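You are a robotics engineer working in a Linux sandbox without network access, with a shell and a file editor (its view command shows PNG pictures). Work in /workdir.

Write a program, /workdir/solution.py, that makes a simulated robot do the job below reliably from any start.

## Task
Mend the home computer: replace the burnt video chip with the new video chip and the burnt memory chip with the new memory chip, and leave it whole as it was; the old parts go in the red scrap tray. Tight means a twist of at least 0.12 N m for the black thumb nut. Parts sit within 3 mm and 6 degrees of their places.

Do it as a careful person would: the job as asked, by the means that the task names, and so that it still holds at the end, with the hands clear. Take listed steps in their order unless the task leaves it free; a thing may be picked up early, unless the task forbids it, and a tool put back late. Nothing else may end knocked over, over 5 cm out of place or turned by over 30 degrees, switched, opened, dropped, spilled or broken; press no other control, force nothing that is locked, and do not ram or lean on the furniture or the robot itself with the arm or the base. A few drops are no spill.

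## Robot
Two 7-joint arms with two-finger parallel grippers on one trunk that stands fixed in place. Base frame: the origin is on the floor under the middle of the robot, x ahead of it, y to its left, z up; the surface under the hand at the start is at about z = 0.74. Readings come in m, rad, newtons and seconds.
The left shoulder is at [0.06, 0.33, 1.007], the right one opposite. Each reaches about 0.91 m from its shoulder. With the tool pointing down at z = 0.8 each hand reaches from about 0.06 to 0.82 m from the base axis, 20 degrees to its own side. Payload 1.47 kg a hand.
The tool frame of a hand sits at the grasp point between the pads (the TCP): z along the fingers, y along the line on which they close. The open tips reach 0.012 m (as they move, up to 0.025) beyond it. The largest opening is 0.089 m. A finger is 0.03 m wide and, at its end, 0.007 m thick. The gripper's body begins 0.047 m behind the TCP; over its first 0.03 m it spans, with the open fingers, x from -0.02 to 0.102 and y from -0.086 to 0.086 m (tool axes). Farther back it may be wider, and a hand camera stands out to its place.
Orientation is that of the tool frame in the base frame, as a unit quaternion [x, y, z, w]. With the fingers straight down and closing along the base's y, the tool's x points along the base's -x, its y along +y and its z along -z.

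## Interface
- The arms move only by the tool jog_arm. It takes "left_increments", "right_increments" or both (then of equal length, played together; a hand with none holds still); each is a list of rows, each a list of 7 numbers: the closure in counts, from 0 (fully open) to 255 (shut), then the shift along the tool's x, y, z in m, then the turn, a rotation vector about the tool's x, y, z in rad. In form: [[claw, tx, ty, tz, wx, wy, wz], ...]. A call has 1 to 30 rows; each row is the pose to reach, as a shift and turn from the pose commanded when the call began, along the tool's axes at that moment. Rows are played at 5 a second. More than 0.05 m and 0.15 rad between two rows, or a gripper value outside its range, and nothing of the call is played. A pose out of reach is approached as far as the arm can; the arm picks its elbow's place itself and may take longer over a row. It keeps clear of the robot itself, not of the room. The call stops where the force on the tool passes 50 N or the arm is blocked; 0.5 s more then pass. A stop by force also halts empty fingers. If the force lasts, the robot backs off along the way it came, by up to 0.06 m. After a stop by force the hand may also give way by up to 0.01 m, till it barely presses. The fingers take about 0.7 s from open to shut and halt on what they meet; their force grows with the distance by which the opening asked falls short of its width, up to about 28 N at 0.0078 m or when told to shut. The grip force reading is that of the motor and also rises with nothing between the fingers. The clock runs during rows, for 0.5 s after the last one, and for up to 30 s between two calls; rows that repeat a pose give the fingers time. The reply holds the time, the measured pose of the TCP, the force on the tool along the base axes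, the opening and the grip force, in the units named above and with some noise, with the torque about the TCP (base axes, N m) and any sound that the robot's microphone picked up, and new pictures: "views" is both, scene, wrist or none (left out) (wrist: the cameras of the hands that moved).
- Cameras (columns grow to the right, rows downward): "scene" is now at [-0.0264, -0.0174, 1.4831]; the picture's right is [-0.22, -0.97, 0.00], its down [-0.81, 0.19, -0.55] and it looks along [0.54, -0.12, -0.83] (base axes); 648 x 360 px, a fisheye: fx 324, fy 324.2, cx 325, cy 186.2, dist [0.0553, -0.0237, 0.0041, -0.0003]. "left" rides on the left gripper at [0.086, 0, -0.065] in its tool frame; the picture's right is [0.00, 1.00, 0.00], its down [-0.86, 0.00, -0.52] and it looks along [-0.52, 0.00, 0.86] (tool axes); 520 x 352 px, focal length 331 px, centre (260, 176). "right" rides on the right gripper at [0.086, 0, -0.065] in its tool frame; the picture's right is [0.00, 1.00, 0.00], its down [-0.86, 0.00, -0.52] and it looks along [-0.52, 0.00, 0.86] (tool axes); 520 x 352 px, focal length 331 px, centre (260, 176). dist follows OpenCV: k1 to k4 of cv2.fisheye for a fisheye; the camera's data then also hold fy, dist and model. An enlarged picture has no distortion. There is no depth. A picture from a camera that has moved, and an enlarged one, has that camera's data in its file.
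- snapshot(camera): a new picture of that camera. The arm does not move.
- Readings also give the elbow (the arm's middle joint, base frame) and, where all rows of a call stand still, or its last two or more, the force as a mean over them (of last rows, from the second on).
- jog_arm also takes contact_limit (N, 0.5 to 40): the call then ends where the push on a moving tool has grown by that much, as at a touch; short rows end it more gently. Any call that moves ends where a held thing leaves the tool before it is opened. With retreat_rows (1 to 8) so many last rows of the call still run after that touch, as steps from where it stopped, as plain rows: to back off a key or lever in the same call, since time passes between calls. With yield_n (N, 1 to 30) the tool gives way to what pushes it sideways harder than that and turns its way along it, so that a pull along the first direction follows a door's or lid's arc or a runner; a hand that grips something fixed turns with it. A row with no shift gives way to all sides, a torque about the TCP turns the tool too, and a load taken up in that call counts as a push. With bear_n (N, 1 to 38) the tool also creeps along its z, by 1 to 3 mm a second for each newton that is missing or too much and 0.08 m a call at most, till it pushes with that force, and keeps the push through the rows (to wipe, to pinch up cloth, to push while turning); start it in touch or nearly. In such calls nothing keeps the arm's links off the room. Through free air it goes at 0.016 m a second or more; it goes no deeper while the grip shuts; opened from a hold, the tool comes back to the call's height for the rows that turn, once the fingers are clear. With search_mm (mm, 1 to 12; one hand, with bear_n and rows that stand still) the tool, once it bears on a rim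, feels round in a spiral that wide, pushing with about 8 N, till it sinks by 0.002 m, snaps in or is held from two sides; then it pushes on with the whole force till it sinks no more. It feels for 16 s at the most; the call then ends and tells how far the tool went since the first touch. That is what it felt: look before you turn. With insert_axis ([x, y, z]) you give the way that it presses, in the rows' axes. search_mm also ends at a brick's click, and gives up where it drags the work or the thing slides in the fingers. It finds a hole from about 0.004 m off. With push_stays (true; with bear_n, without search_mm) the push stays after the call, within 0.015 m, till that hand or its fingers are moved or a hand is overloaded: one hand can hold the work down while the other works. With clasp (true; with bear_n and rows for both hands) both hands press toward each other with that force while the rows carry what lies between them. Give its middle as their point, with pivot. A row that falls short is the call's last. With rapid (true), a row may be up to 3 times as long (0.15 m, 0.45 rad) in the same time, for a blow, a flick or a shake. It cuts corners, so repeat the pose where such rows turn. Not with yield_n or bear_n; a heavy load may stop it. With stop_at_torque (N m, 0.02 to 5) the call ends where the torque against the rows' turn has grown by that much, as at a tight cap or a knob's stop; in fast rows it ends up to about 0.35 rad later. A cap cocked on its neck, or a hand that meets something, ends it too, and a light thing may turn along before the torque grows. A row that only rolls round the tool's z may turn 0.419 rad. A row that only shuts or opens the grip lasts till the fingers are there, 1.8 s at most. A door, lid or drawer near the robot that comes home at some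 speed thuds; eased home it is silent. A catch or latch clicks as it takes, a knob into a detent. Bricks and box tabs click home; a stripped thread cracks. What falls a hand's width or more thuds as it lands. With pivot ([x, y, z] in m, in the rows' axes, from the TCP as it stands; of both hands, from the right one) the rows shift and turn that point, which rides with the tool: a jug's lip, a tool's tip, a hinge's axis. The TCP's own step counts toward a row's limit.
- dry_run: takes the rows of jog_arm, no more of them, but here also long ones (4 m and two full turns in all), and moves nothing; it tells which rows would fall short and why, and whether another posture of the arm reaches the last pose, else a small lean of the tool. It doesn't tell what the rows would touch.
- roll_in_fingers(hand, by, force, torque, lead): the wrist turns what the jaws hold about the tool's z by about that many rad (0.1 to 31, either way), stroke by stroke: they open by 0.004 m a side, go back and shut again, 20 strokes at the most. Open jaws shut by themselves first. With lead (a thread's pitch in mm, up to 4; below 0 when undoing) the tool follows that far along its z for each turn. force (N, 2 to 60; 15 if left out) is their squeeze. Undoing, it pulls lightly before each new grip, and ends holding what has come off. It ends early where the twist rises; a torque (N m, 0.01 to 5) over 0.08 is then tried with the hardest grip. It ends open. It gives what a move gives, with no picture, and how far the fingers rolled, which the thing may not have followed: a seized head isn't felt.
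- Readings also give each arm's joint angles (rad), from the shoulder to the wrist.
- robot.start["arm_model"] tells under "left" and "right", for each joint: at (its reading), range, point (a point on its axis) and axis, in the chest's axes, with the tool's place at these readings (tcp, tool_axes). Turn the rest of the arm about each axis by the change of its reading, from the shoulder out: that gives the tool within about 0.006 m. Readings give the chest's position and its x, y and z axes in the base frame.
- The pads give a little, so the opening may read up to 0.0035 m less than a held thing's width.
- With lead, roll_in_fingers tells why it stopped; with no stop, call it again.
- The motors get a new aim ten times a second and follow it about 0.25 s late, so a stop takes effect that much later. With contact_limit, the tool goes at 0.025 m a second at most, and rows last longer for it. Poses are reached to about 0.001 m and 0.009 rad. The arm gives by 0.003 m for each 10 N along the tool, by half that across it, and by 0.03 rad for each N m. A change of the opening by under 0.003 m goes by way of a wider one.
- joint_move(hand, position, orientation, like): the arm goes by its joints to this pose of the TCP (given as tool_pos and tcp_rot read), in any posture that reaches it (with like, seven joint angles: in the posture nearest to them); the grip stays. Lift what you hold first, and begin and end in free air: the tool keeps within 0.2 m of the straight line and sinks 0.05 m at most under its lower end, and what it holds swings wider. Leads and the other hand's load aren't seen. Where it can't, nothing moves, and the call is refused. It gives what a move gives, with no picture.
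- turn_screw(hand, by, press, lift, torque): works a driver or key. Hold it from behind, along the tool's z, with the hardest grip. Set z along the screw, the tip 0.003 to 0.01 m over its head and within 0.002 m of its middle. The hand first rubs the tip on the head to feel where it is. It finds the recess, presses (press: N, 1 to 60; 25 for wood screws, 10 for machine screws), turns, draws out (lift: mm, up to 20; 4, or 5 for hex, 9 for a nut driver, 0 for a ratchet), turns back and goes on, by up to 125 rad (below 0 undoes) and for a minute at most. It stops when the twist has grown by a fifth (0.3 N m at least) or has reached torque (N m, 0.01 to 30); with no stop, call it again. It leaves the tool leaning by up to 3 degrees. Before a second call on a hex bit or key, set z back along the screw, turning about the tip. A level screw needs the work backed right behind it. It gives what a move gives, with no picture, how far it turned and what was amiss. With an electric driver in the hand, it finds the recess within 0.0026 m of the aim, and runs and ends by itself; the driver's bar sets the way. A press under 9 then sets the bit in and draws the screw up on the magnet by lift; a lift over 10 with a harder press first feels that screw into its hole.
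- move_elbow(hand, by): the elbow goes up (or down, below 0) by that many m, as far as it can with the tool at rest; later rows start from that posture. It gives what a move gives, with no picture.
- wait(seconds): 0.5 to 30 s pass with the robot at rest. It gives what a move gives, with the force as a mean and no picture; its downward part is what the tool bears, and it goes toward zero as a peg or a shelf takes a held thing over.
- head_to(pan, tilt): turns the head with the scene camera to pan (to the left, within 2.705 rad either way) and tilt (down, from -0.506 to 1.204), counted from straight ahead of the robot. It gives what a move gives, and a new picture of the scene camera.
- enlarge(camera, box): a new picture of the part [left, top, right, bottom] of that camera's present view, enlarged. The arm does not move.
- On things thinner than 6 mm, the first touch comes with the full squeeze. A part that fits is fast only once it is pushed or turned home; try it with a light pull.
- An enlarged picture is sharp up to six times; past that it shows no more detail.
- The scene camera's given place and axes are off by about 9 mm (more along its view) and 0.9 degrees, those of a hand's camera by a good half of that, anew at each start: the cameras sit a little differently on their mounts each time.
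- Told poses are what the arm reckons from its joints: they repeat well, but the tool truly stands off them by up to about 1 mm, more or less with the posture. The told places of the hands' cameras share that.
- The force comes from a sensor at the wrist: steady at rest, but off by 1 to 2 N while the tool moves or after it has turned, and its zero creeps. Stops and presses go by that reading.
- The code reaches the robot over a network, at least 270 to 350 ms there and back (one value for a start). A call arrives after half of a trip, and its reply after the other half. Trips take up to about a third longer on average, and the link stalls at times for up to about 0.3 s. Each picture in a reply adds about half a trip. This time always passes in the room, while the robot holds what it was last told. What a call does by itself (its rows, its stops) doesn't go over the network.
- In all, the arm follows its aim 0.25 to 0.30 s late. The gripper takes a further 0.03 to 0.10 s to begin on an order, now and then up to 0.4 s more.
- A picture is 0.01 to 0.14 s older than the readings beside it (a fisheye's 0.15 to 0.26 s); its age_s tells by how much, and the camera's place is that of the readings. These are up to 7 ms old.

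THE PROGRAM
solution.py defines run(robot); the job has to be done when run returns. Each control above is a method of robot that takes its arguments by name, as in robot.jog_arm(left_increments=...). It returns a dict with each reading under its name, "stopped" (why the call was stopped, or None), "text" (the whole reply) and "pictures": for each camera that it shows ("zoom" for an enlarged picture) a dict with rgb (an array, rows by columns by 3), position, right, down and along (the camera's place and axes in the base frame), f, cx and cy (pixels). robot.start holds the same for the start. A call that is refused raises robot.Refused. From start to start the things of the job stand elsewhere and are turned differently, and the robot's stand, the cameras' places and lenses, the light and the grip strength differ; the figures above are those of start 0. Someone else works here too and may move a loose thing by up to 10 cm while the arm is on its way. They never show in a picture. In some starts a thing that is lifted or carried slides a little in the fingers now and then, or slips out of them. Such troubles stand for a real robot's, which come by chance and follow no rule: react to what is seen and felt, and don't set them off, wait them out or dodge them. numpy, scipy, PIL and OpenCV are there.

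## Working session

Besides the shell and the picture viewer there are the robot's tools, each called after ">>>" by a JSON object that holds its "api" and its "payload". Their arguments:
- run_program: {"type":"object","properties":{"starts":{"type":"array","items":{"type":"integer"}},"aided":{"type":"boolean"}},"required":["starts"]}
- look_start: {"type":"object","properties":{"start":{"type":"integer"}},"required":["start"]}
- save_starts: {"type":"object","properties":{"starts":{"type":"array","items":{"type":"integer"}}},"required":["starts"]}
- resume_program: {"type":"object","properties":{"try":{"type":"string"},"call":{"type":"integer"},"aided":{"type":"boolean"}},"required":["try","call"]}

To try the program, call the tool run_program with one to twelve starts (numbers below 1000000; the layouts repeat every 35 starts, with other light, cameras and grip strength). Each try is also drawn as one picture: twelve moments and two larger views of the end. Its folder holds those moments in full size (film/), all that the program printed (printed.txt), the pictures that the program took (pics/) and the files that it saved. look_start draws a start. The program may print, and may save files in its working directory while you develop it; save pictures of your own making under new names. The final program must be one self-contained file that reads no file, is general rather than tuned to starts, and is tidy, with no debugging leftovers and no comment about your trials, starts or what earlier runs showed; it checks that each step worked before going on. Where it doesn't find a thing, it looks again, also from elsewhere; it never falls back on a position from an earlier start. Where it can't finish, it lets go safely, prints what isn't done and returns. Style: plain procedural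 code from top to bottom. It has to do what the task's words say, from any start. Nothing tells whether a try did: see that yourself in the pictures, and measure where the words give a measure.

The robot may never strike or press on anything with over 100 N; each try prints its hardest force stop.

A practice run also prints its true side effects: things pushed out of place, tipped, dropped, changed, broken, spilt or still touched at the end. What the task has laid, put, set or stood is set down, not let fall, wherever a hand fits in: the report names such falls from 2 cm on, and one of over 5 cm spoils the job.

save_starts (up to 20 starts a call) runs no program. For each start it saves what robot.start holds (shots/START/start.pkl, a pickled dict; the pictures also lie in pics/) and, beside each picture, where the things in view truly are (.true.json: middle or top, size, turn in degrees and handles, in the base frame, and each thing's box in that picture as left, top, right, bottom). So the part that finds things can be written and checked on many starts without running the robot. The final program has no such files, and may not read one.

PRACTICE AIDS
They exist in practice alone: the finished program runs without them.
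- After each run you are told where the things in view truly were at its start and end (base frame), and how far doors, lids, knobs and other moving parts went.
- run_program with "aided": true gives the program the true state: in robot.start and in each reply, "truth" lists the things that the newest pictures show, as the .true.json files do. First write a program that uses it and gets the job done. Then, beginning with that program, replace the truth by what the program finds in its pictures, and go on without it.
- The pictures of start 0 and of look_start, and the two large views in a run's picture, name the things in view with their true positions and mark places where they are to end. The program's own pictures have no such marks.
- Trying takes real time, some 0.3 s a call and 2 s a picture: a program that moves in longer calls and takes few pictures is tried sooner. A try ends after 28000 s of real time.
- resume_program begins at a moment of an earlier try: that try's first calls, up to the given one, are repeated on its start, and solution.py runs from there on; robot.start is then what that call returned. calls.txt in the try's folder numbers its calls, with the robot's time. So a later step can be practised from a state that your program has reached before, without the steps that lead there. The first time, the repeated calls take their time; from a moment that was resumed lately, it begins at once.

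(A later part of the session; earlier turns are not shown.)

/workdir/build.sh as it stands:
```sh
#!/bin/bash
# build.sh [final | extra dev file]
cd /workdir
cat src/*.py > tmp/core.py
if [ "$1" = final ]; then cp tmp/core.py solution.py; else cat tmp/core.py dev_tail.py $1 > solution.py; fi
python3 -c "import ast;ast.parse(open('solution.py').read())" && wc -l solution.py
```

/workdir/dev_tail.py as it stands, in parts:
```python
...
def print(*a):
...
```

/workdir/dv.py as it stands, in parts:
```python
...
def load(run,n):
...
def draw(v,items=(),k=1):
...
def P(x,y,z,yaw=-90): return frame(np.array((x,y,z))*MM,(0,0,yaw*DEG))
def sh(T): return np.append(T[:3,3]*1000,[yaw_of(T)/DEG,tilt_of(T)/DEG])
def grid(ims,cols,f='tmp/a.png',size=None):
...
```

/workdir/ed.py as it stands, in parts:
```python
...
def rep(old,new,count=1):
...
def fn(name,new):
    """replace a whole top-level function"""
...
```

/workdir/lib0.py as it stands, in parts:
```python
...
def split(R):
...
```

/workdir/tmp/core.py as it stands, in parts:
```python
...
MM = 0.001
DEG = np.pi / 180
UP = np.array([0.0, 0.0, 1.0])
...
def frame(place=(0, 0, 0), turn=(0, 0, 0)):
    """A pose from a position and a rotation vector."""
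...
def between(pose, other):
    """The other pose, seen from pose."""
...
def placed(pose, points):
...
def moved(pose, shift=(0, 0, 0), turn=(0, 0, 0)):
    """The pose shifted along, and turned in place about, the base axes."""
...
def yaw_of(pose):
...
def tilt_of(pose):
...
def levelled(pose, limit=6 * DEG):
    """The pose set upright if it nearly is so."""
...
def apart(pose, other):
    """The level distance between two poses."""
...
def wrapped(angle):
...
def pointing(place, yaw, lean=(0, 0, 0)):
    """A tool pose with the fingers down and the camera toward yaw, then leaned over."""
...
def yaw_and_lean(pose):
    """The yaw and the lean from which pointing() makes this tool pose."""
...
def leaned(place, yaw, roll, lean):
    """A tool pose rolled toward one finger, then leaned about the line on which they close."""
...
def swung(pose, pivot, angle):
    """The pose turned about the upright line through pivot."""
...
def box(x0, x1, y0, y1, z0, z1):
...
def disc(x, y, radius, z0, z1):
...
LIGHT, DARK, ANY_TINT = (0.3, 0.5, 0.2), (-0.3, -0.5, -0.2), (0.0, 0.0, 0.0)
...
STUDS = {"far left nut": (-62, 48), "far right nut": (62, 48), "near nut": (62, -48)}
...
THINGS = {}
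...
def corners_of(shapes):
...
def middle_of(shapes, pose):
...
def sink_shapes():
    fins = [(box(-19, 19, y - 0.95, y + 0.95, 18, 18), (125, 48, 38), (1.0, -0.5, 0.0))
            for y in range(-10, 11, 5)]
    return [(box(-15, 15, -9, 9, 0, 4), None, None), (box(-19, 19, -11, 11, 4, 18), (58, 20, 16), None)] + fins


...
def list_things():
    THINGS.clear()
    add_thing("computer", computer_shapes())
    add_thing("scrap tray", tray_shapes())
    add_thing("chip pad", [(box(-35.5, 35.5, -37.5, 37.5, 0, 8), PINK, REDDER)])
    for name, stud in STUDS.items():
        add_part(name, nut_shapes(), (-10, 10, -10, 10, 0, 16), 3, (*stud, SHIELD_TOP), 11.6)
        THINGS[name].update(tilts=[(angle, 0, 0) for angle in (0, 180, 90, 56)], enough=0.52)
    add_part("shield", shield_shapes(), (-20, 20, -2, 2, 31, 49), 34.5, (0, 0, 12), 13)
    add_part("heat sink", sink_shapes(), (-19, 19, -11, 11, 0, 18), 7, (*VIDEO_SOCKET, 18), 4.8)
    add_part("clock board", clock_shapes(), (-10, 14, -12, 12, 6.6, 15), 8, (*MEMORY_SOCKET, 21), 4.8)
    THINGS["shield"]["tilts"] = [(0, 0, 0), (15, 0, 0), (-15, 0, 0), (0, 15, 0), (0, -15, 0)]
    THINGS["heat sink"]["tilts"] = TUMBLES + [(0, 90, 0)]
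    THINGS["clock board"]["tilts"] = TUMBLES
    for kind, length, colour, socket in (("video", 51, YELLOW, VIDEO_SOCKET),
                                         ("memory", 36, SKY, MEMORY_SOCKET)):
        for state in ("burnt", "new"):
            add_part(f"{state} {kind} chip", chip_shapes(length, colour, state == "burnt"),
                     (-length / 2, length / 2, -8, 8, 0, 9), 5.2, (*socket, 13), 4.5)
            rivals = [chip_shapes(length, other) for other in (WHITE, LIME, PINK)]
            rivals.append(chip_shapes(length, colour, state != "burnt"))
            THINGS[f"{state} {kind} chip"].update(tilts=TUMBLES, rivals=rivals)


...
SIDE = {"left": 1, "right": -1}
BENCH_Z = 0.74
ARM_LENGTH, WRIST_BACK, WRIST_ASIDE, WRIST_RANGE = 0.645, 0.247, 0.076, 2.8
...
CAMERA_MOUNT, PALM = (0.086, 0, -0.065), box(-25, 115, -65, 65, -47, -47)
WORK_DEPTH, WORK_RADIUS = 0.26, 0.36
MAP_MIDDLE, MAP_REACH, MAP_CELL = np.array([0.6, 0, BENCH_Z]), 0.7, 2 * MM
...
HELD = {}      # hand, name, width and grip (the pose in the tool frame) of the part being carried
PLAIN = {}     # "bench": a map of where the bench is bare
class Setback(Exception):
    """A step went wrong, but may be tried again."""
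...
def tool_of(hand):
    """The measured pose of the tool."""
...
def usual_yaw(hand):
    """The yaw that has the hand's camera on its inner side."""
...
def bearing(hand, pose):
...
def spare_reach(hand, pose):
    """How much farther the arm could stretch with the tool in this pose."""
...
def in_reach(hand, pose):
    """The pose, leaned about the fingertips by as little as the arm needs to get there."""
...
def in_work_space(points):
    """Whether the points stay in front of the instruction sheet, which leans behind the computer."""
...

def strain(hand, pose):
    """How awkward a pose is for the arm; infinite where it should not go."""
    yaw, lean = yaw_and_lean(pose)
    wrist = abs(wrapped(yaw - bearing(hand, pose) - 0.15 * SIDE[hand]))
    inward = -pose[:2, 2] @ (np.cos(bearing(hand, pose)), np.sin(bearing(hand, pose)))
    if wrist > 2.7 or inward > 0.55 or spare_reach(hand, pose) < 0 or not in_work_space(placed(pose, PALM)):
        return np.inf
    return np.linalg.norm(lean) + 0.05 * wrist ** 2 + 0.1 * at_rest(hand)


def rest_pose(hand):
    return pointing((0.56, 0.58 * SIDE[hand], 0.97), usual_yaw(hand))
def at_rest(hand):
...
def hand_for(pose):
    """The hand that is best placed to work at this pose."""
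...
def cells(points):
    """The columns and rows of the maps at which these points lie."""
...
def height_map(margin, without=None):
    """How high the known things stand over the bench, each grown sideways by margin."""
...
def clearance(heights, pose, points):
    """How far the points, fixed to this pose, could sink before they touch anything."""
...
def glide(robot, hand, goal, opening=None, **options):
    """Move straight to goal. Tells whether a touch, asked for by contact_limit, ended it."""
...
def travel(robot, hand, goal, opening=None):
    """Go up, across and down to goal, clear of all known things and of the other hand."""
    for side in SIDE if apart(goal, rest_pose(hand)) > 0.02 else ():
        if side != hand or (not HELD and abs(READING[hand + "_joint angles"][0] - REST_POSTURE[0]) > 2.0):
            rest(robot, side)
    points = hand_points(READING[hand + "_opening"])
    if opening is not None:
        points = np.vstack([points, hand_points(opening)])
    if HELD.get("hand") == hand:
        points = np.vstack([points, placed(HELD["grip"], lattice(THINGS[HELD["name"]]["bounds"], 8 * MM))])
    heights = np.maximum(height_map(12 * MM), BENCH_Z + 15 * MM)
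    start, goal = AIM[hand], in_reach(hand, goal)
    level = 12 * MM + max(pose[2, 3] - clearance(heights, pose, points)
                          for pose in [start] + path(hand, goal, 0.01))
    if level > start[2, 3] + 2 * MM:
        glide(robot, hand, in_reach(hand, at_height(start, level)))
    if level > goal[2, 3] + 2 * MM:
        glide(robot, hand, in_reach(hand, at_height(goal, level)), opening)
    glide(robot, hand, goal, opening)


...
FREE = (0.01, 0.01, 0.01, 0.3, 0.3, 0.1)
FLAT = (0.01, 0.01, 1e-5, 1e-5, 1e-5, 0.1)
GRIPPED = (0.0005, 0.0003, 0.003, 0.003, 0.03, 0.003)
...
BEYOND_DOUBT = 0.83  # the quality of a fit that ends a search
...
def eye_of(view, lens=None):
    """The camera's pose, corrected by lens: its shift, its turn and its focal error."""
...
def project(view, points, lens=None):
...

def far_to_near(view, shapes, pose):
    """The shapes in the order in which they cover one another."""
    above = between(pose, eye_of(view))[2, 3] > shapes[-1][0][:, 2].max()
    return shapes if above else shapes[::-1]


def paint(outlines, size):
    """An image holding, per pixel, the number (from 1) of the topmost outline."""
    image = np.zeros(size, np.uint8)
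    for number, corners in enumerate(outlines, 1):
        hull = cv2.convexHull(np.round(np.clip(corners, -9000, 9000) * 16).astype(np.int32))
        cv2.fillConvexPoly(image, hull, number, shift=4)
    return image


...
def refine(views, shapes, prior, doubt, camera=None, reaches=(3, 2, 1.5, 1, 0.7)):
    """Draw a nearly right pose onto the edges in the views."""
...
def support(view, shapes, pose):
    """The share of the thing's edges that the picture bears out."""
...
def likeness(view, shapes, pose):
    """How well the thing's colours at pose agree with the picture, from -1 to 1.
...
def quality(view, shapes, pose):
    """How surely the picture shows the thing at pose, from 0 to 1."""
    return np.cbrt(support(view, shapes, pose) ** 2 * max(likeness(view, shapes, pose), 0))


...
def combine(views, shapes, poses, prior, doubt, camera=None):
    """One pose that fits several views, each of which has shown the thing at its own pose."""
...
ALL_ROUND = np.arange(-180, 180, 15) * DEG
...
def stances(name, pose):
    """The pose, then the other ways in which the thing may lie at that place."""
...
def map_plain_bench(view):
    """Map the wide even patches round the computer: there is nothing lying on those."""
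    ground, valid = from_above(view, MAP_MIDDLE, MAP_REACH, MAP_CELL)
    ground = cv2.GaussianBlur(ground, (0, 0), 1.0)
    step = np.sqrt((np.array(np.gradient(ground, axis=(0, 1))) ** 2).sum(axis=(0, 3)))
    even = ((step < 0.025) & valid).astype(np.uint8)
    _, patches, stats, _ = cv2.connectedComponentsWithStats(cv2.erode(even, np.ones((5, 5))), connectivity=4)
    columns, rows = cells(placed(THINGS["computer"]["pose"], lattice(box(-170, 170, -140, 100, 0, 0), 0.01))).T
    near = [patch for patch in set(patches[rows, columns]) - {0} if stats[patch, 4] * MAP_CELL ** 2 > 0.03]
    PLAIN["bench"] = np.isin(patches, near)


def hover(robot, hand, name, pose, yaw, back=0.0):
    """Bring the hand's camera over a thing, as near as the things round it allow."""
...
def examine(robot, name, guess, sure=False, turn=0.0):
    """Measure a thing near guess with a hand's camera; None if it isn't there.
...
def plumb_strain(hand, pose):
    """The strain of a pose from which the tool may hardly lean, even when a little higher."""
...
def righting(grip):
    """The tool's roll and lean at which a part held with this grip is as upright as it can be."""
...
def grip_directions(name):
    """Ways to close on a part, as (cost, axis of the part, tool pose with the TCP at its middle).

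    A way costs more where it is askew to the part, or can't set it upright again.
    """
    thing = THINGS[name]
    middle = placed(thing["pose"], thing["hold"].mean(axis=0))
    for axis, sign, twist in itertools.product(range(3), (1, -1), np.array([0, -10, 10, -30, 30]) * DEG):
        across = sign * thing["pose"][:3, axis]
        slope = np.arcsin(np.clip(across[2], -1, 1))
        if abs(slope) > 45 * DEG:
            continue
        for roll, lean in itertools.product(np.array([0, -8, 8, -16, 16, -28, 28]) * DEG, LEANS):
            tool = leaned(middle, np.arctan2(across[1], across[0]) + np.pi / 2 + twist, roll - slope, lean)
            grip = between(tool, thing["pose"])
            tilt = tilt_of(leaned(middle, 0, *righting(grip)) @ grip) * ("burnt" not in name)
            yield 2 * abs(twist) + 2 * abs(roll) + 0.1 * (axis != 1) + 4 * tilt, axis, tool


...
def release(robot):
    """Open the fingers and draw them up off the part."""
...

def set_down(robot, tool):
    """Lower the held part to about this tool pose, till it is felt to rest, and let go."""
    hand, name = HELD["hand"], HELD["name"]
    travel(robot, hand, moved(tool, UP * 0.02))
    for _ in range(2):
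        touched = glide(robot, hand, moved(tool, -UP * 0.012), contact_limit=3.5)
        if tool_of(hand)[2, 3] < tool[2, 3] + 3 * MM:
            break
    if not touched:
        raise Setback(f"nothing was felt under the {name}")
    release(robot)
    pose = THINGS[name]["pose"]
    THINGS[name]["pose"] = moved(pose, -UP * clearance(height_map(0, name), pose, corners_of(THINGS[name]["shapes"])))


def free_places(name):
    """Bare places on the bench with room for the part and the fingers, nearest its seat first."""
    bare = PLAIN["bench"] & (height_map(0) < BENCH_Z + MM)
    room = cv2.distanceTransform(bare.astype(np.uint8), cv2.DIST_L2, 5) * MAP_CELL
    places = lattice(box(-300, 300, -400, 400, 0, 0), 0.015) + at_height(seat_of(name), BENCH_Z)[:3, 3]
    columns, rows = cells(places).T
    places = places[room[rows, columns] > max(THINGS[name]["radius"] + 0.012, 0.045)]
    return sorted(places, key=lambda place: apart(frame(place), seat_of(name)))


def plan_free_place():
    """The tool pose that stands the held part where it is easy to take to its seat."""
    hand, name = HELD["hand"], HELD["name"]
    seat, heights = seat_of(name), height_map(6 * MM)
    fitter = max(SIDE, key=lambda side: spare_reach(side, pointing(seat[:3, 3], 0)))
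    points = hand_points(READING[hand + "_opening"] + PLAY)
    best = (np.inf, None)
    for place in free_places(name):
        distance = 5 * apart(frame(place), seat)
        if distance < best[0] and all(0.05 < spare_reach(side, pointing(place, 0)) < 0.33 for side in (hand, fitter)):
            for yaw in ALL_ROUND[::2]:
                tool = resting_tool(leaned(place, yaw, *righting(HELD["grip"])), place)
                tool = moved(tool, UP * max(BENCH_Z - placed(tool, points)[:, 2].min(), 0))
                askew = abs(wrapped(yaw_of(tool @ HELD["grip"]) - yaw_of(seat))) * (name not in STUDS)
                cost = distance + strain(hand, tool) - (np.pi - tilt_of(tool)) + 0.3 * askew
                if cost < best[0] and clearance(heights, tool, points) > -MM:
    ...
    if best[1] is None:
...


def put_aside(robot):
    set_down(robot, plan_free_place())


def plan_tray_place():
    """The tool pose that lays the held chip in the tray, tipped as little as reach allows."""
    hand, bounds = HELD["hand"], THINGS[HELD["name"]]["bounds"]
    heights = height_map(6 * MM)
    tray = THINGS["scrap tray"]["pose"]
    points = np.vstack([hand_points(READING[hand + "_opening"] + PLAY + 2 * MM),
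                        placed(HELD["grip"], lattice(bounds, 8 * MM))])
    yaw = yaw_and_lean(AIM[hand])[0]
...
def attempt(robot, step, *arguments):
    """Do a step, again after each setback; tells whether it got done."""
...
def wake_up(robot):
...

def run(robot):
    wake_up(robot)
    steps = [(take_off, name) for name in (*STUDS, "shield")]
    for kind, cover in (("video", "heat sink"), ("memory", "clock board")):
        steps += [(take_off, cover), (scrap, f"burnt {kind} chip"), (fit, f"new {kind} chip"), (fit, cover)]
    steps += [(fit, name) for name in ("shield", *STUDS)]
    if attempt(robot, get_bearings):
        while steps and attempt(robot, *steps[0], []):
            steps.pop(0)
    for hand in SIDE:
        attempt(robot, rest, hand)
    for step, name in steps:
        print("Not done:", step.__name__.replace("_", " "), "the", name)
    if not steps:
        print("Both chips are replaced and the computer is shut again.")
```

```bash
cd /workdir && python3 - <<'E'
exec(open('ed.py').read())
fn('strain','''
def strain(hand, pose):
    """How awkward a pose is for the arm; infinite where it should not go."""
    (yaw, lean), way = yaw_and_lean(pose), bearing(hand, pose)
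    twist, spare = abs(wrapped(yaw - way - 0.15 * SIDE[hand])), spare_reach(hand, pose)
    inward = max(-pose[:2, 2] @ (np.cos(way), np.sin(way)), 0)
    cramped = max(spare - 0.3, TRUNK_CLEARANCE - placed(pose, -UP * WRIST_BACK)[0], 0)
    if twist > 2.7 or inward > 0.5 or cramped > 0.1 or spare < 0 or not in_work_space(placed(pose, PALM)):
        return np.inf
    return np.linalg.norm(lean) + inward + 8 * cramped + 0.05 * twist ** 2 + 0.1 * at_rest(hand)
''')
rep("WORK_DEPTH, WORK_RADIUS = 0.26, 0.36","WORK_DEPTH, WORK_RADIUS, TRUNK_CLEARANCE = 0.26, 0.45, 0.3")
rep('''    heights = np.maximum(height_map(12 * MM), BENCH_Z + 15 * MM)
''','''    tallest_loose = THINGS["scrap tray" if THINGS["shield"]["seated"] else "shield"]["top"]
    heights = np.maximum(height_map(12 * MM), BENCH_Z + tallest_loose - 6 * MM)
''')
fn('set_down','''
def set_down(robot, tool):
    """Lower the held part to about this tool pose, till it is felt to rest, and let go."""
    hand, name = HELD["hand"], HELD["name"]
    travel(robot, hand, moved(tool, UP * 0.055))
    if spare_reach(hand, moved(tool, UP * 0.055)) < 0:
        glide(robot, hand, in_reach(hand, moved(tool, UP * 0.02)))
    for _ in range(3):
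        touched = glide(robot, hand, moved(tool, -UP * 0.012), contact_limit=3.5)
        if touched and tool_of(hand)[2, 3] < tool[2, 3] + (3 if HELD["proper"] else 6) * MM:
            break
    if not touched or tool_of(hand)[2, 3] > tool[2, 3] + 0.012:
        raise Setback(f"the {name} did not come to rest where it should")
    release(robot)
    pose, corners = THINGS[name]["pose"], corners_of(THINGS[name]["shapes"])
    THINGS[name]["pose"] = moved(pose, -UP * clearance(height_map(0, name), pose, corners))
''')
rep('''    fitter = max(SIDE, key=lambda side: spare_reach(side, pointing(seat[:3, 3], 0)))
''','''    fitters = [side for side in SIDE if plumb_strain(side, pointing(seat[:3, 3] + UP * 0.03, 0)) < np.inf]
''')
rep('''        distance = 5 * apart(frame(place), seat)
        if distance < best[0] and all(0.05 < spare_reach(side, pointing(place, 0)) < 0.33 for side in (hand, fitter)):
''','''        distance = 5 * apart(frame(place), seat)
        if distance < best[0] and any(0.05 < spare_reach(side, pointing(place, 0)) < 0.38 for side in fitters):
''')
fn('put_aside','''
def put_aside(robot):
    """Stand the held part on a free place; a place at which that fails isn't tried again."""
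    tool = plan_free_place()
    cell = cells((tool @ HELD["grip"])[None, :3, 3])[0]
    try:
        set_down(robot, tool)
    except Setback:
        cv2.circle(PLAIN["bench"], cell.tolist(), 10, 0, -1)
        raise
''')
rep('PLAIN["bench"] = np.isin(patches, near)','PLAIN["bench"] = np.isin(patches, near).astype(np.uint8)')
rep('cv2.distanceTransform(bare.astype(np.uint8), ','cv2.distanceTransform(bare, ')
rep('''            tilt = tilt_of(leaned(middle, 0, *righting(grip)) @ grip) * ("burnt" not in name)
            yield 2 * abs(twist) + 2 * abs(roll) + 0.1 * (axis != 1) + 4 * tilt, axis, tool
''','''            stance = leaned(middle, 0, *righting(grip)) @ grip
            tumbled = (4 * tilt_of(stance) + 2 * abs(stance[2, 0])) * ("burnt" not in name)
            yield 2 * abs(twist) + 2 * abs(roll) + 0.1 * (axis != 1) + tumbled, axis, tool
''')
rep("    A way costs more where it is askew to the part, or can't set it upright again.","    A way costs more where it is askew to the part, or leaves it tumbled or standing on end.")
fn('far_to_near','''
def far_to_near(view, shapes, pose):
    """The shapes that show, in the order in which they cover one another.

    Seen from the side or from below, a thing is known by the outline of its solid bodies.
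    """
    eye = between(pose, eye_of(view))[:3, 3] - UP * shapes[-1][0][:, 2].max()
    if eye[2] > 0.3 * np.linalg.norm(eye):
        return shapes
    solids = [(points, colour, ANY_TINT) for points, colour, _ in shapes if colour and np.ptp(points[:, 2])]
    if eye[2] > 0:
        return solids + [shape for shape in shapes if not np.ptp(shape[0][:, 2])]
    return solids[::-1]
''')
rep('''    return [(box(-15, 15, -9, 9, 0, 4), None, None), (box(-19, 19, -11, 11, 4, 18), (58, 20, 16), None)] + fins''',
'''    skirts = [(box(-19, 19, y - 1.2, y + 1.2, 0, 4), (125, 48, 38), None) for y in (-9.8, 9.8)]
    return skirts + [(box(-19, 19, -11, 11, 4, 7), (125, 48, 38), None),
                     (box(-19, 19, -11, 11, 7, 18), (58, 20, 16), None)] + fins''')
E
cat > tmp/q.py <<'E'
exec(open('dv.py').read())
ims=[]
for run,n,name,p in (('014_start4',25,'new video chip',P(470,-122,740)),('014_start4',31,'heat sink',P(682,279,740)),('014_start4',33,'heat sink',P(682,279,740)),('014_start25',38,'heat sink',P(422,32,740)),('014_start25',40,'heat sink',P(422,32,740)),('014_start25',46,'near nut',P(411,-34,740)),('014_start25',48,'near nut',P(407,-31,740)),('013_start5',19,'near nut',P(659,-165,740)),('013_start5',30,'near nut',P(659,-165,740))):
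    q=[n,n+1] if n!=30 else [30,28]; vs=[load(run,k) for k in q]; it=iter(vs); t=time.time()
    look=lambda *a: next(it); hover=lambda *a: None; hand_for=lambda p:'left'
    _s=sight; got=[]
    def sight(*a): got.append(_s(*a)); return got[-1]
    THINGS[name]['seated']=False
    r=examine(None,name,p); sight=_s; s=THINGS[name]['shapes']
    print(n,name,None if r is None else sh(r),[(int(tilt_of(g)/DEG),'%.2f/%.2f'%(support(v,s,g),likeness(v,s,g))) for v,g in zip(vs,got)],None if r is None else ['%.2f'%quality(v,s,r) for v in vs],round(time.time()-t))
    ims.append(draw(vs[0],[(name,got[0] if r is None else r)])[60:300,140:380])
grid(ims,5,size=(320,320))
E
python3 tmp/q.py
```

```text
25 new video chip [ 470.27 -120.83  747.     90.42  177.44] [(170, '0.95/0.76'), (155, '0.82/0.59')] ['0.88', '0.56'] 4
31 heat sink None [(36, '0.74/0.53'), (42, '0.45/0.29')] None 7
33 heat sink [681.18 280.12 757.74  90.65 175.12] [(174, '0.81/0.93'), (159, '0.70/0.93')] ['0.81', '0.69'] 8
38 heat sink [429.74  36.94 758.63 141.97  89.85] [(89, '0.75/0.75'), (89, '0.79/0.80')] ['0.76', '0.78'] 7
40 heat sink [ 424.03   31.86  758.55 -116.12  164.68] [(164, '0.62/0.94'), (144, '0.62/0.91')] ['0.61', '0.75'] 8
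46 near nut [ 418.53  -37.82  749.29 -119.44   90.12] [(76, '0.61/0.51'), (89, '0.87/0.81')] ['0.71', '0.86'] 3
48 near nut [407.39 -30.61 735.27 -90.75   0.  ] [(0, '0.78/0.23'), (0, '0.71/0.46')] ['0.48', '0.60'] 3
19 near nut [ 654.29 -160.1   748.69   48.36   90.25] [(89, '0.69/0.67'), (90, '0.76/0.55')] ['0.69', '0.61'] 3
30 near nut None [(62, '0.68/0.23'), (64, '0.61/0.25')] None 3
```

View /workdir/tmp/a.png

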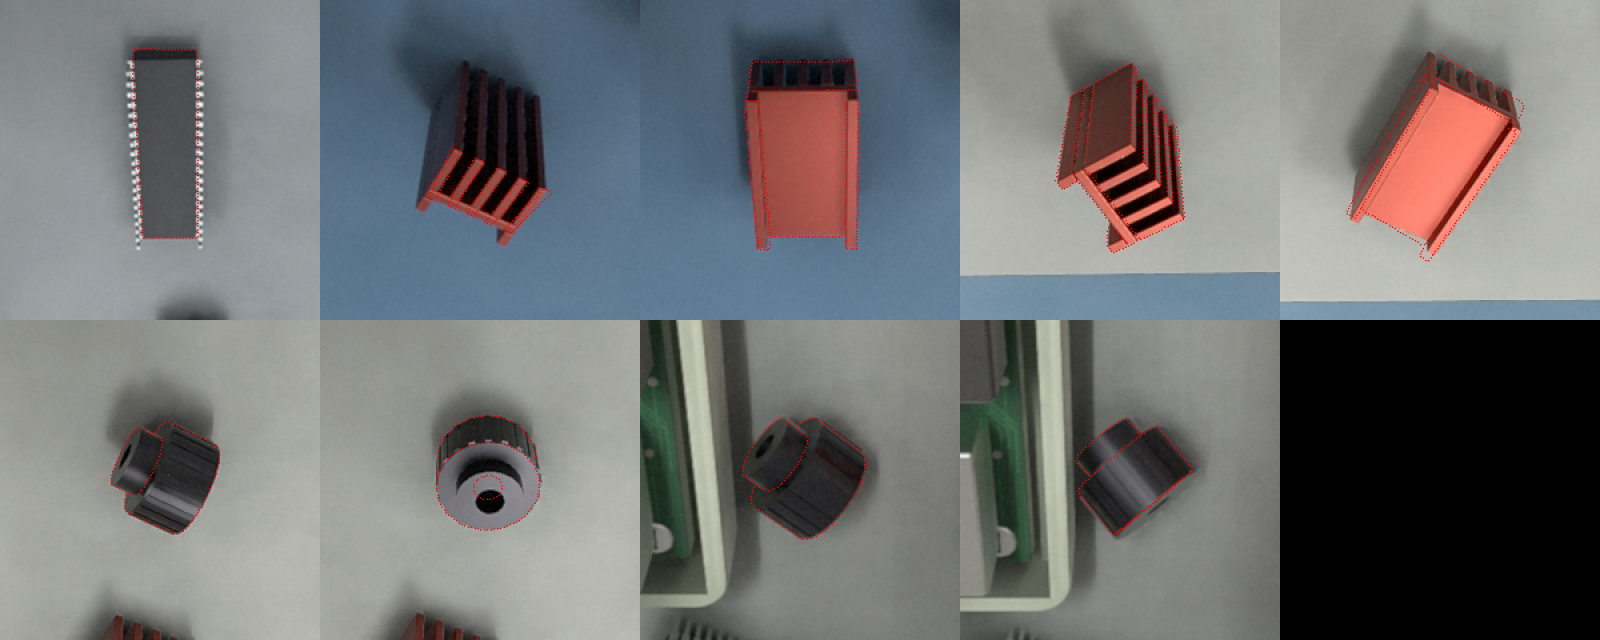

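```bash
cd /workdir && python3 - <<'E'
exec(open('ed.py').read())
fn('far_to_near','''
def far_to_near(view, shapes, pose):
    """The shapes in the order in which they cover one another.

    Seen from the side or from below, a thing is known by the outline of its solid bodies.
    """
    eye = between(pose, eye_of(view))[:3, 3] - UP * shapes[-1][0][:, 2].max()
    if eye[2] < 0.3 * np.linalg.norm(eye):
        shapes = [(points, colour, ANY_TINT if np.ptp(points[:, 2]) else tint)
                  for points, colour, tint in shapes if colour]
    return shapes if eye[2] > 0 else shapes[::-1]
''')
fn('nut_shapes','''
def nut_shapes():
    side, face, bore = (26, 26, 27), (50, 49, 52), (4, 4, 4)
    return [(disc(0, 0, 2.75, 0, 0), bore, DARK), (disc(0, 0, 6.4, 0, 0), face, ANY_TINT),
            (disc(0, 0, 6.4, 0, 5), side, ANY_TINT), (disc(0, 0, 10, 5, 5), face, ANY_TINT),
            (disc(0, 0, 10, 5, 16), side, ANY_TINT), (disc(0, 0, 10, 16, 16), face, ANY_TINT),
            (disc(0, 0, 2.75, 16, 16), bore, DARK)]
''')
E
python3 tmp/q.py | grep nut; python3 bench.py 012 013 014; cat > tmp/b5.py <<'E'
exec(open('bench.py').read().split("if __name__")[0])
import random
cases=pickle.load(open('tmp/cases.pkl','rb')); random.seed(1); random.shuffle(cases); s=THINGS['near nut']['shapes']; rs=np.random.RandomState(0)
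out=[];seen=set()
for run,n,k,p,cam,ppm,held in cases:
    if cam=='scene' or ppm<2.5: continue
    isnut=any(c[:3]==(run,n,'near nut') for c in cases)
    if sys.argv[1]=='t':
        if k!='near nut' or (run,held,round(p[2,3],2),n//40) in seen: continue
        seen.add((run,held,round(p[2,3],2),n//40))
    elif isnut or len(out)>30: continue
    v=load(run,n); g=frame(p[:3,3]+[*rs.uniform(-.015,.015,2),0])
    q=sight(v,s,[swung(st,middle_of(s,st),a*np.pi/2) for st in stances('near nut',g) for a in range(4)],0.03,45*DEG) if not held else refine([v],s,p,GRIPPED)
    out.append((int(100*quality(v,s,q)),'%d,%d%s%s'%(100*support(v,s,q),100*likeness(v,s,q),'h'*held,'X(%s,%d)'%(run,n) if sys.argv[1]=='t' and (apart(p,q)>0.004 or tilt_of(q)>0.3) else '')))
print(' '.join('%d:%s'%o for o in sorted(out)))
E
python3 tmp/b5.py t & python3 tmp/b5.py f; wait
```

```text
46 near nut None [(59, '0.46/0.52'), (66, '0.50/0.62')] None 3
48 near nut [407.26 -30.73 756.26 -40.9  179.53] [(179, '0.85/0.81'), (179, '0.69/0.56')] ['0.82', '0.64'] 2
19 near nut [ 654.3  -160.    748.78   48.2    90.5 ] [(89, '0.63/0.67'), (90, '0.66/0.54')] ['0.66', '0.55'] 4
30 near nut None [(62, '0.69/0.25'), (63, '0.59/0.23')] None 4
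Counter({('near nut', 'scene'): 459, ('near nut', 'near'): 193, ('near nut', 'far'): 170, ('shield', 'scene'): 130, ('new memory chip', 'scene'): 118, ('new video chip', 'scene'): 106, ('new video chip', 'near'): 103, ('heat sink', 'near'): 86, ('burnt video chip', 'near'): 74, ('heat sink', 'scene'): 56, ('clock board', 'scene'): 54, ('shield', 'far'): 43, ('burnt video chip', 'scene'): 43, ('new memory chip', 'far'): 42, ('scrap tray', 'far'): 42, ('burnt memory chip', 'scene'): 40, ('new video chip', 'far'): 32, ('new memory chip', 'near'): 30, ('chip pad', 'far'): 27, ('clock board', 'far'): 25, ('burnt video chip', 'far'): 22, ('heat sink', 'held'): 21, ('clock board', 'near'): 18, ('chip pad', 'near'): 17, ('heat sink', 'far'): 12, ('burnt memory chip', 'near'): 11, ('new video chip', 'held'): 10, ('scrap tray', 'held'): 10, ('near nut', 'held'): 9, ('new memory chip', 'held'): 5, ('burnt video chip', 'held'): 4, ('clock board', 'held'): 3, ('scrap tray', 'near'): 3, ('burnt memory chip', 'far'): 1})Traceback (most recent call last):
  File "/workdir/tmp/b5.py", line 14, in <module>
    out.append((int(100*quality(v,s,q)),'%d,%d%s%s'%(100*support(v,s,q),100*likeness(v,s,q),'h'*held,'X(%s,%d)'%(run,n) if sys.argv[1]=='t' and (apart(p,q)>0.004 or tilt_of(q)>0.3) else '')))
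                                                                                            ~~~^~~~~
TypeError: can't multiply sequence by non-int of type 'numpy.bool'
Traceback (most recent call last):
  File "/workdir/tmp/b5.py", line 14, in <module>
    out.append((int(100*quality(v,s,q)),'%d,%d%s%s'%(100*support(v,s,q),100*likeness(v,s,q),'h'*held,'X(%s,%d)'%(run,n) if sys.argv[1]=='t' and (apart(p,q)>0.004 or tilt_of(q)>0.3) else '')))
                                                                                            ~~~^~~~~
TypeError: can't multiply sequence by non-int of type 'numpy.bool'
```

```bash
cd /workdir && sed -i "s/'h'\*held/'h'*int(held)/" tmp/b5.py && python3 - <<'E'
exec(open('ed.py').read())
fn('examine','''
def best_stance(views, name, pose):
    """The pose, or a way of lying round the same middle that fits the views better."""
    shapes = THINGS[name]["shapes"]
    score = np.mean([quality(view, shapes, pose) for view in views])
    middle = frame(middle_of(shapes, pose), UP * yaw_of(pose))
    for tilt, turn in itertools.product(THINGS[name]["tilts"], ALL_ROUND[::2]):
        if score < BEYOND_DOUBT:
            trial = middle @ frame(turn=UP * turn) @ frame(turn=np.array(tilt) * DEG)
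            trial = refine(views, shapes, trial @ frame(-middle_of(shapes, frame())), FREE)
            rival = np.mean([quality(view, shapes, trial) for view in views])
            score, pose = max((score, pose), (rival, trial), key=first)
    return score, pose


def examine(robot, name, guess, sure=False, turn=0.0):
    """Measure a thing near guess with a hand's camera; None if it isn't there.

    One view will do for a thing that is still where it surely was; else two are combined.
    """
    hand, shapes, enough = hand_for(guess), THINGS[name]["shapes"], THINGS[name]["enough"]
    views, poses = [], []
    for back in (0.0, 0.03):
        hover(robot, hand, name, guess, usual_yaw(hand) + SIDE[hand] * turn, back)
        view = look(robot, hand, name, guess, 0.03)
        if views:
            pose = sight(view, shapes, [guess], 0.02, 15 * DEG)
        else:
            pose = sight(view, shapes, stances(name, guess), 0.03, np.pi)
        score = quality(view, shapes, pose)
        if sure and not views:
            still = refine([view], shapes, guess, FLAT)
            if quality(view, shapes, still) > max(enough, score - 0.05):
                return still
        if score < enough - 0.2:
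            return None
        views.append(view)
        poses.append(pose)
        guess, turn = pose, turn + 60 * DEG
    score, pose = best_stance(views, name, combine(views, shapes, poses, guess, FREE))
    alike = [sum(likeness(view, kind, pose) for view in views) for kind in (shapes, *THINGS[name]["rivals"])]
    if score < enough or np.argmax(alike) > 0:
        return None
    pose = levelled(pose, 6 * DEG if THINGS[name]["tilts"] else np.pi)
    gap = clearance(height_map(0, name), pose, corners_of(shapes))
    if abs(gap) < 3 * MM and tilt_of(pose) < DEG and not THINGS[name].get("seated"):
        pose = refine(views, shapes, moved(pose, -UP * gap), FLAT)
    return pose
''')
E
python3 tmp/q.py; python3 tmp/b5.py t & python3 tmp/b5.py f; wait
```

```text
25 new video chip [ 470.27 -120.83  747.    -89.58  177.42] [(170, '0.95/0.76'), (155, '0.83/0.59')] ['0.88', '0.56'] 5
31 heat sink None [(36, '0.74/0.53'), (42, '0.45/0.29')] None 3
33 heat sink [681.18 280.11 757.75  90.66 175.13] [(174, '0.80/0.93'), (160, '0.73/0.92')] ['0.81', '0.69'] 11
38 heat sink [429.74  36.94 758.63 141.97  89.85] [(89, '0.75/0.75'), (89, '0.79/0.80')] ['0.76', '0.78'] 11
40 heat sink [422.26  32.92 757.87  63.4  166.19] [(163, '0.61/0.93'), (160, '0.65/0.94')] ['0.69', '0.65'] 11
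46 near nut [ 418.53  -37.83  749.31 -119.5    90.12] [(59, '0.46/0.52'), (66, '0.50/0.62')] ['0.66', '0.83'] 4
48 near nut [ 407.27  -30.73  756.26 -172.19  179.59] [(179, '0.84/0.81'), (179, '0.69/0.55')] ['0.82', '0.64'] 4
19 near nut [ 654.3  -160.    748.8    48.16   90.51] [(89, '0.65/0.67'), (90, '0.67/0.54')] ['0.65', '0.57'] 4
30 near nut None [(65, '0.40/0.44'), (77, '0.43/0.40')] None 4
41:50,28X(013_start19,17) 42:42,43X(012_start6,16) 44:40,54X(013_start0,113) 44:46,41X(013_start0,60) 45:51,34X(012_start17,17) 46:77,17 48:62,28X(013_start0,38) 49:61,32X(013_start0,177) 59:77,35 65:78,45 70:80,54 71:76,62h 72:81,58 74:78,66 75:80,66 75:82,62h 82:84,78 82:86,75h 83:83,81 83:84,82 83:85,78 83:85,79 84:85,82 85:86,83 85:87,82 85:90,78 86:85,89 86:87,85 87:87,87 87:88,85 87:90,83 87:93,76h 88:88,86 88:88,87 88:89,86 88:89,87 88:92,80h 89:90,86 89:90,86 89:90,87 89:90,87 90:90,89 90:93,86
0:16,-3h 16:27,5 19:21,16 23:48,5 26:36,13 27:26,27 27:38,14 27:40,13 28:32,21 28:33,21 29:36,18 29:41,15 30:33,25 30:48,12 32:35,27 32:37,24 32:54,11 33:42,21 35:42,23 35:48,19 36:37,36 37:43,27 38:49,22 39:41,34 39:41,35 40:48,28 41:49,29 45:57,27 47:59,29 51:58,39 51:59,38
```

```bash
cd /workdir && cat > tmp/q2.py <<'E'
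exec(open('dv.py').read())
cases=pickle.load(open('tmp/cases.pkl','rb')); s=THINGS['near nut']['shapes']; ims=[]
for run,n in (('013_start19',17),('012_start6',16),('013_start0',113),('013_start0',60),('012_start17',17),('013_start0',38),('013_start0',177)):
    v=load(run,n); ps=[c[3] for c in cases if c[:3]==(run,n,'near nut')]
    p=min(ps,key=lambda p:np.linalg.norm(project(v,p[:3,3])-[260,176]))
    q=refine([v],s,p,FLAT); print(sh(p),'%.2f %.2f'%(support(v,s,q),likeness(v,s,q)))
    c=np.clip(project(v,middle_of(s,q)).astype(int),80,[440,272])
    ims.append(np.vstack([draw(v,it)[c[1]-80:c[1]+80,c[0]-80:c[0]+80] for it in ([],[(s,q)])]))
grid(ims,7,size=(230,460))
E
python3 tmp/q2.py
```

```text
[ 567. -144.  783.  -90.    0.] 0.80 0.32
[ 613. -144.  783.  -90.    0.] 0.79 0.20
[713. -44. 783. -90.   0.] 0.67 0.07
[713. -44. 783. -90.   0.] 0.77 0.20
[613. -94. 783. -90.   0.] 0.63 0.10
[713. -44. 783. -90.   0.] 0.78 0.19
[713. -44. 783. -90.   0.] 0.76 0.23
```

View /workdir/tmp/a.png

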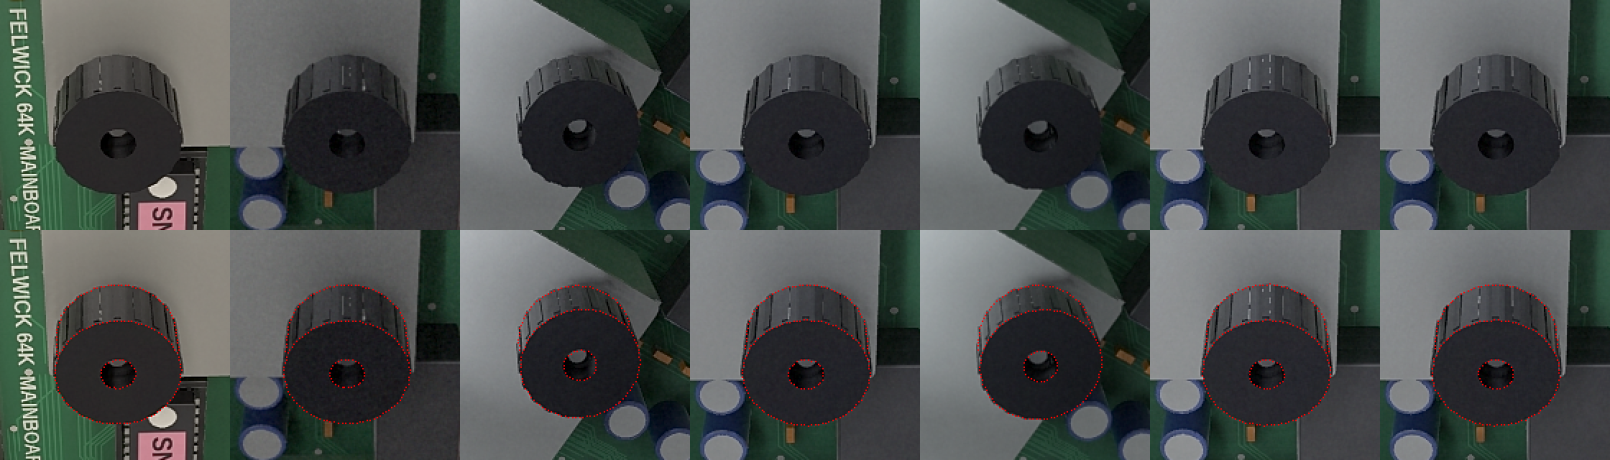

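```bash
cd /workdir && python3 - <<'E'
exec(open('ed.py').read())
rep('''    """How surely the picture shows the thing at pose, from 0 to 1."""
    return np.cbrt(support(view, shapes, pose) ** 2 * max(likeness(view, shapes, pose), 0))''',
'''    """How surely the picture shows the thing at pose, from 0 to 1; glare may spoil its colours."""
    return np.cbrt(support(view, shapes, pose) ** 2 * max(likeness(view, shapes, pose), 0.4))''')
rep("(26, 26, 27), (50, 49, 52), (4, 4, 4)","(28, 28, 29), (40, 39, 42), (6, 6, 6)")
rep("enough=0.52","enough=0.55")
fn('run','''
def run(robot):
    wake_up(robot)
    steps = [(take_off, name) for name in (*STUDS, "shield")]
    for kind, cover in (("video", "heat sink"), ("memory", "clock board")):
        steps += [(take_off, cover), (scrap, f"burnt {kind} chip"), (fit, f"new {kind} chip"), (fit, cover)]
    steps += [(fit, name) for name in ("shield", *STUDS)]
    for step, name in list(steps) if attempt(robot, get_bearings) else ():
        if attempt(robot, step, name, []):
            steps.remove((step, name))
        elif THINGS[name]["seated"] or (step is fit and name not in STUDS):
            break
    for hand in SIDE:
        attempt(robot, rest, hand)
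    for step, name in steps:
        print("Not done:", step.__name__.replace("_", " "), "the", name)
    if not steps:
        print("Both chips are replaced and the computer is shut again.")
''')
E
python3 tmp/q.py | cut -c1-150; ./build.sh
```

```text
25 new video chip [ 470.27 -120.83  747.    -89.58  177.42] [(170, '0.95/0.76'), (155, '0.83/0.59')] ['0.88', '0.56'] 5
31 heat sink None [(36, '0.74/0.53'), (57, '0.65/0.30')] None 10
33 heat sink [681.18 280.11 757.75  90.66 175.13] [(174, '0.80/0.93'), (160, '0.73/0.92')] ['0.81', '0.69'] 11
38 heat sink [429.74  36.94 758.63 141.97  89.85] [(89, '0.75/0.75'), (89, '0.79/0.80')] ['0.76', '0.78'] 10
40 heat sink [422.26  32.92 757.87  63.4  166.19] [(163, '0.61/0.93'), (160, '0.65/0.94')] ['0.69', '0.65'] 11
46 near nut [ 418.53  -37.83  749.31 -119.5    90.13] [(58, '0.43/0.55'), (50, '0.44/0.55')] ['0.66', '0.84'] 4
48 near nut [407.26 -30.73 756.26 139.76 179.51] [(179, '0.84/0.71'), (179, '0.70/0.67')] ['0.79', '0.69'] 4
19 near nut [ 654.3  -159.99  748.81   48.16   90.54] [(89, '0.63/0.70'), (90, '0.66/0.55')] ['0.66', '0.57'] 4
30 near nut None [(65, '0.39/0.39'), (81, '0.40/0.32')] None 4
1649 solution.py
```

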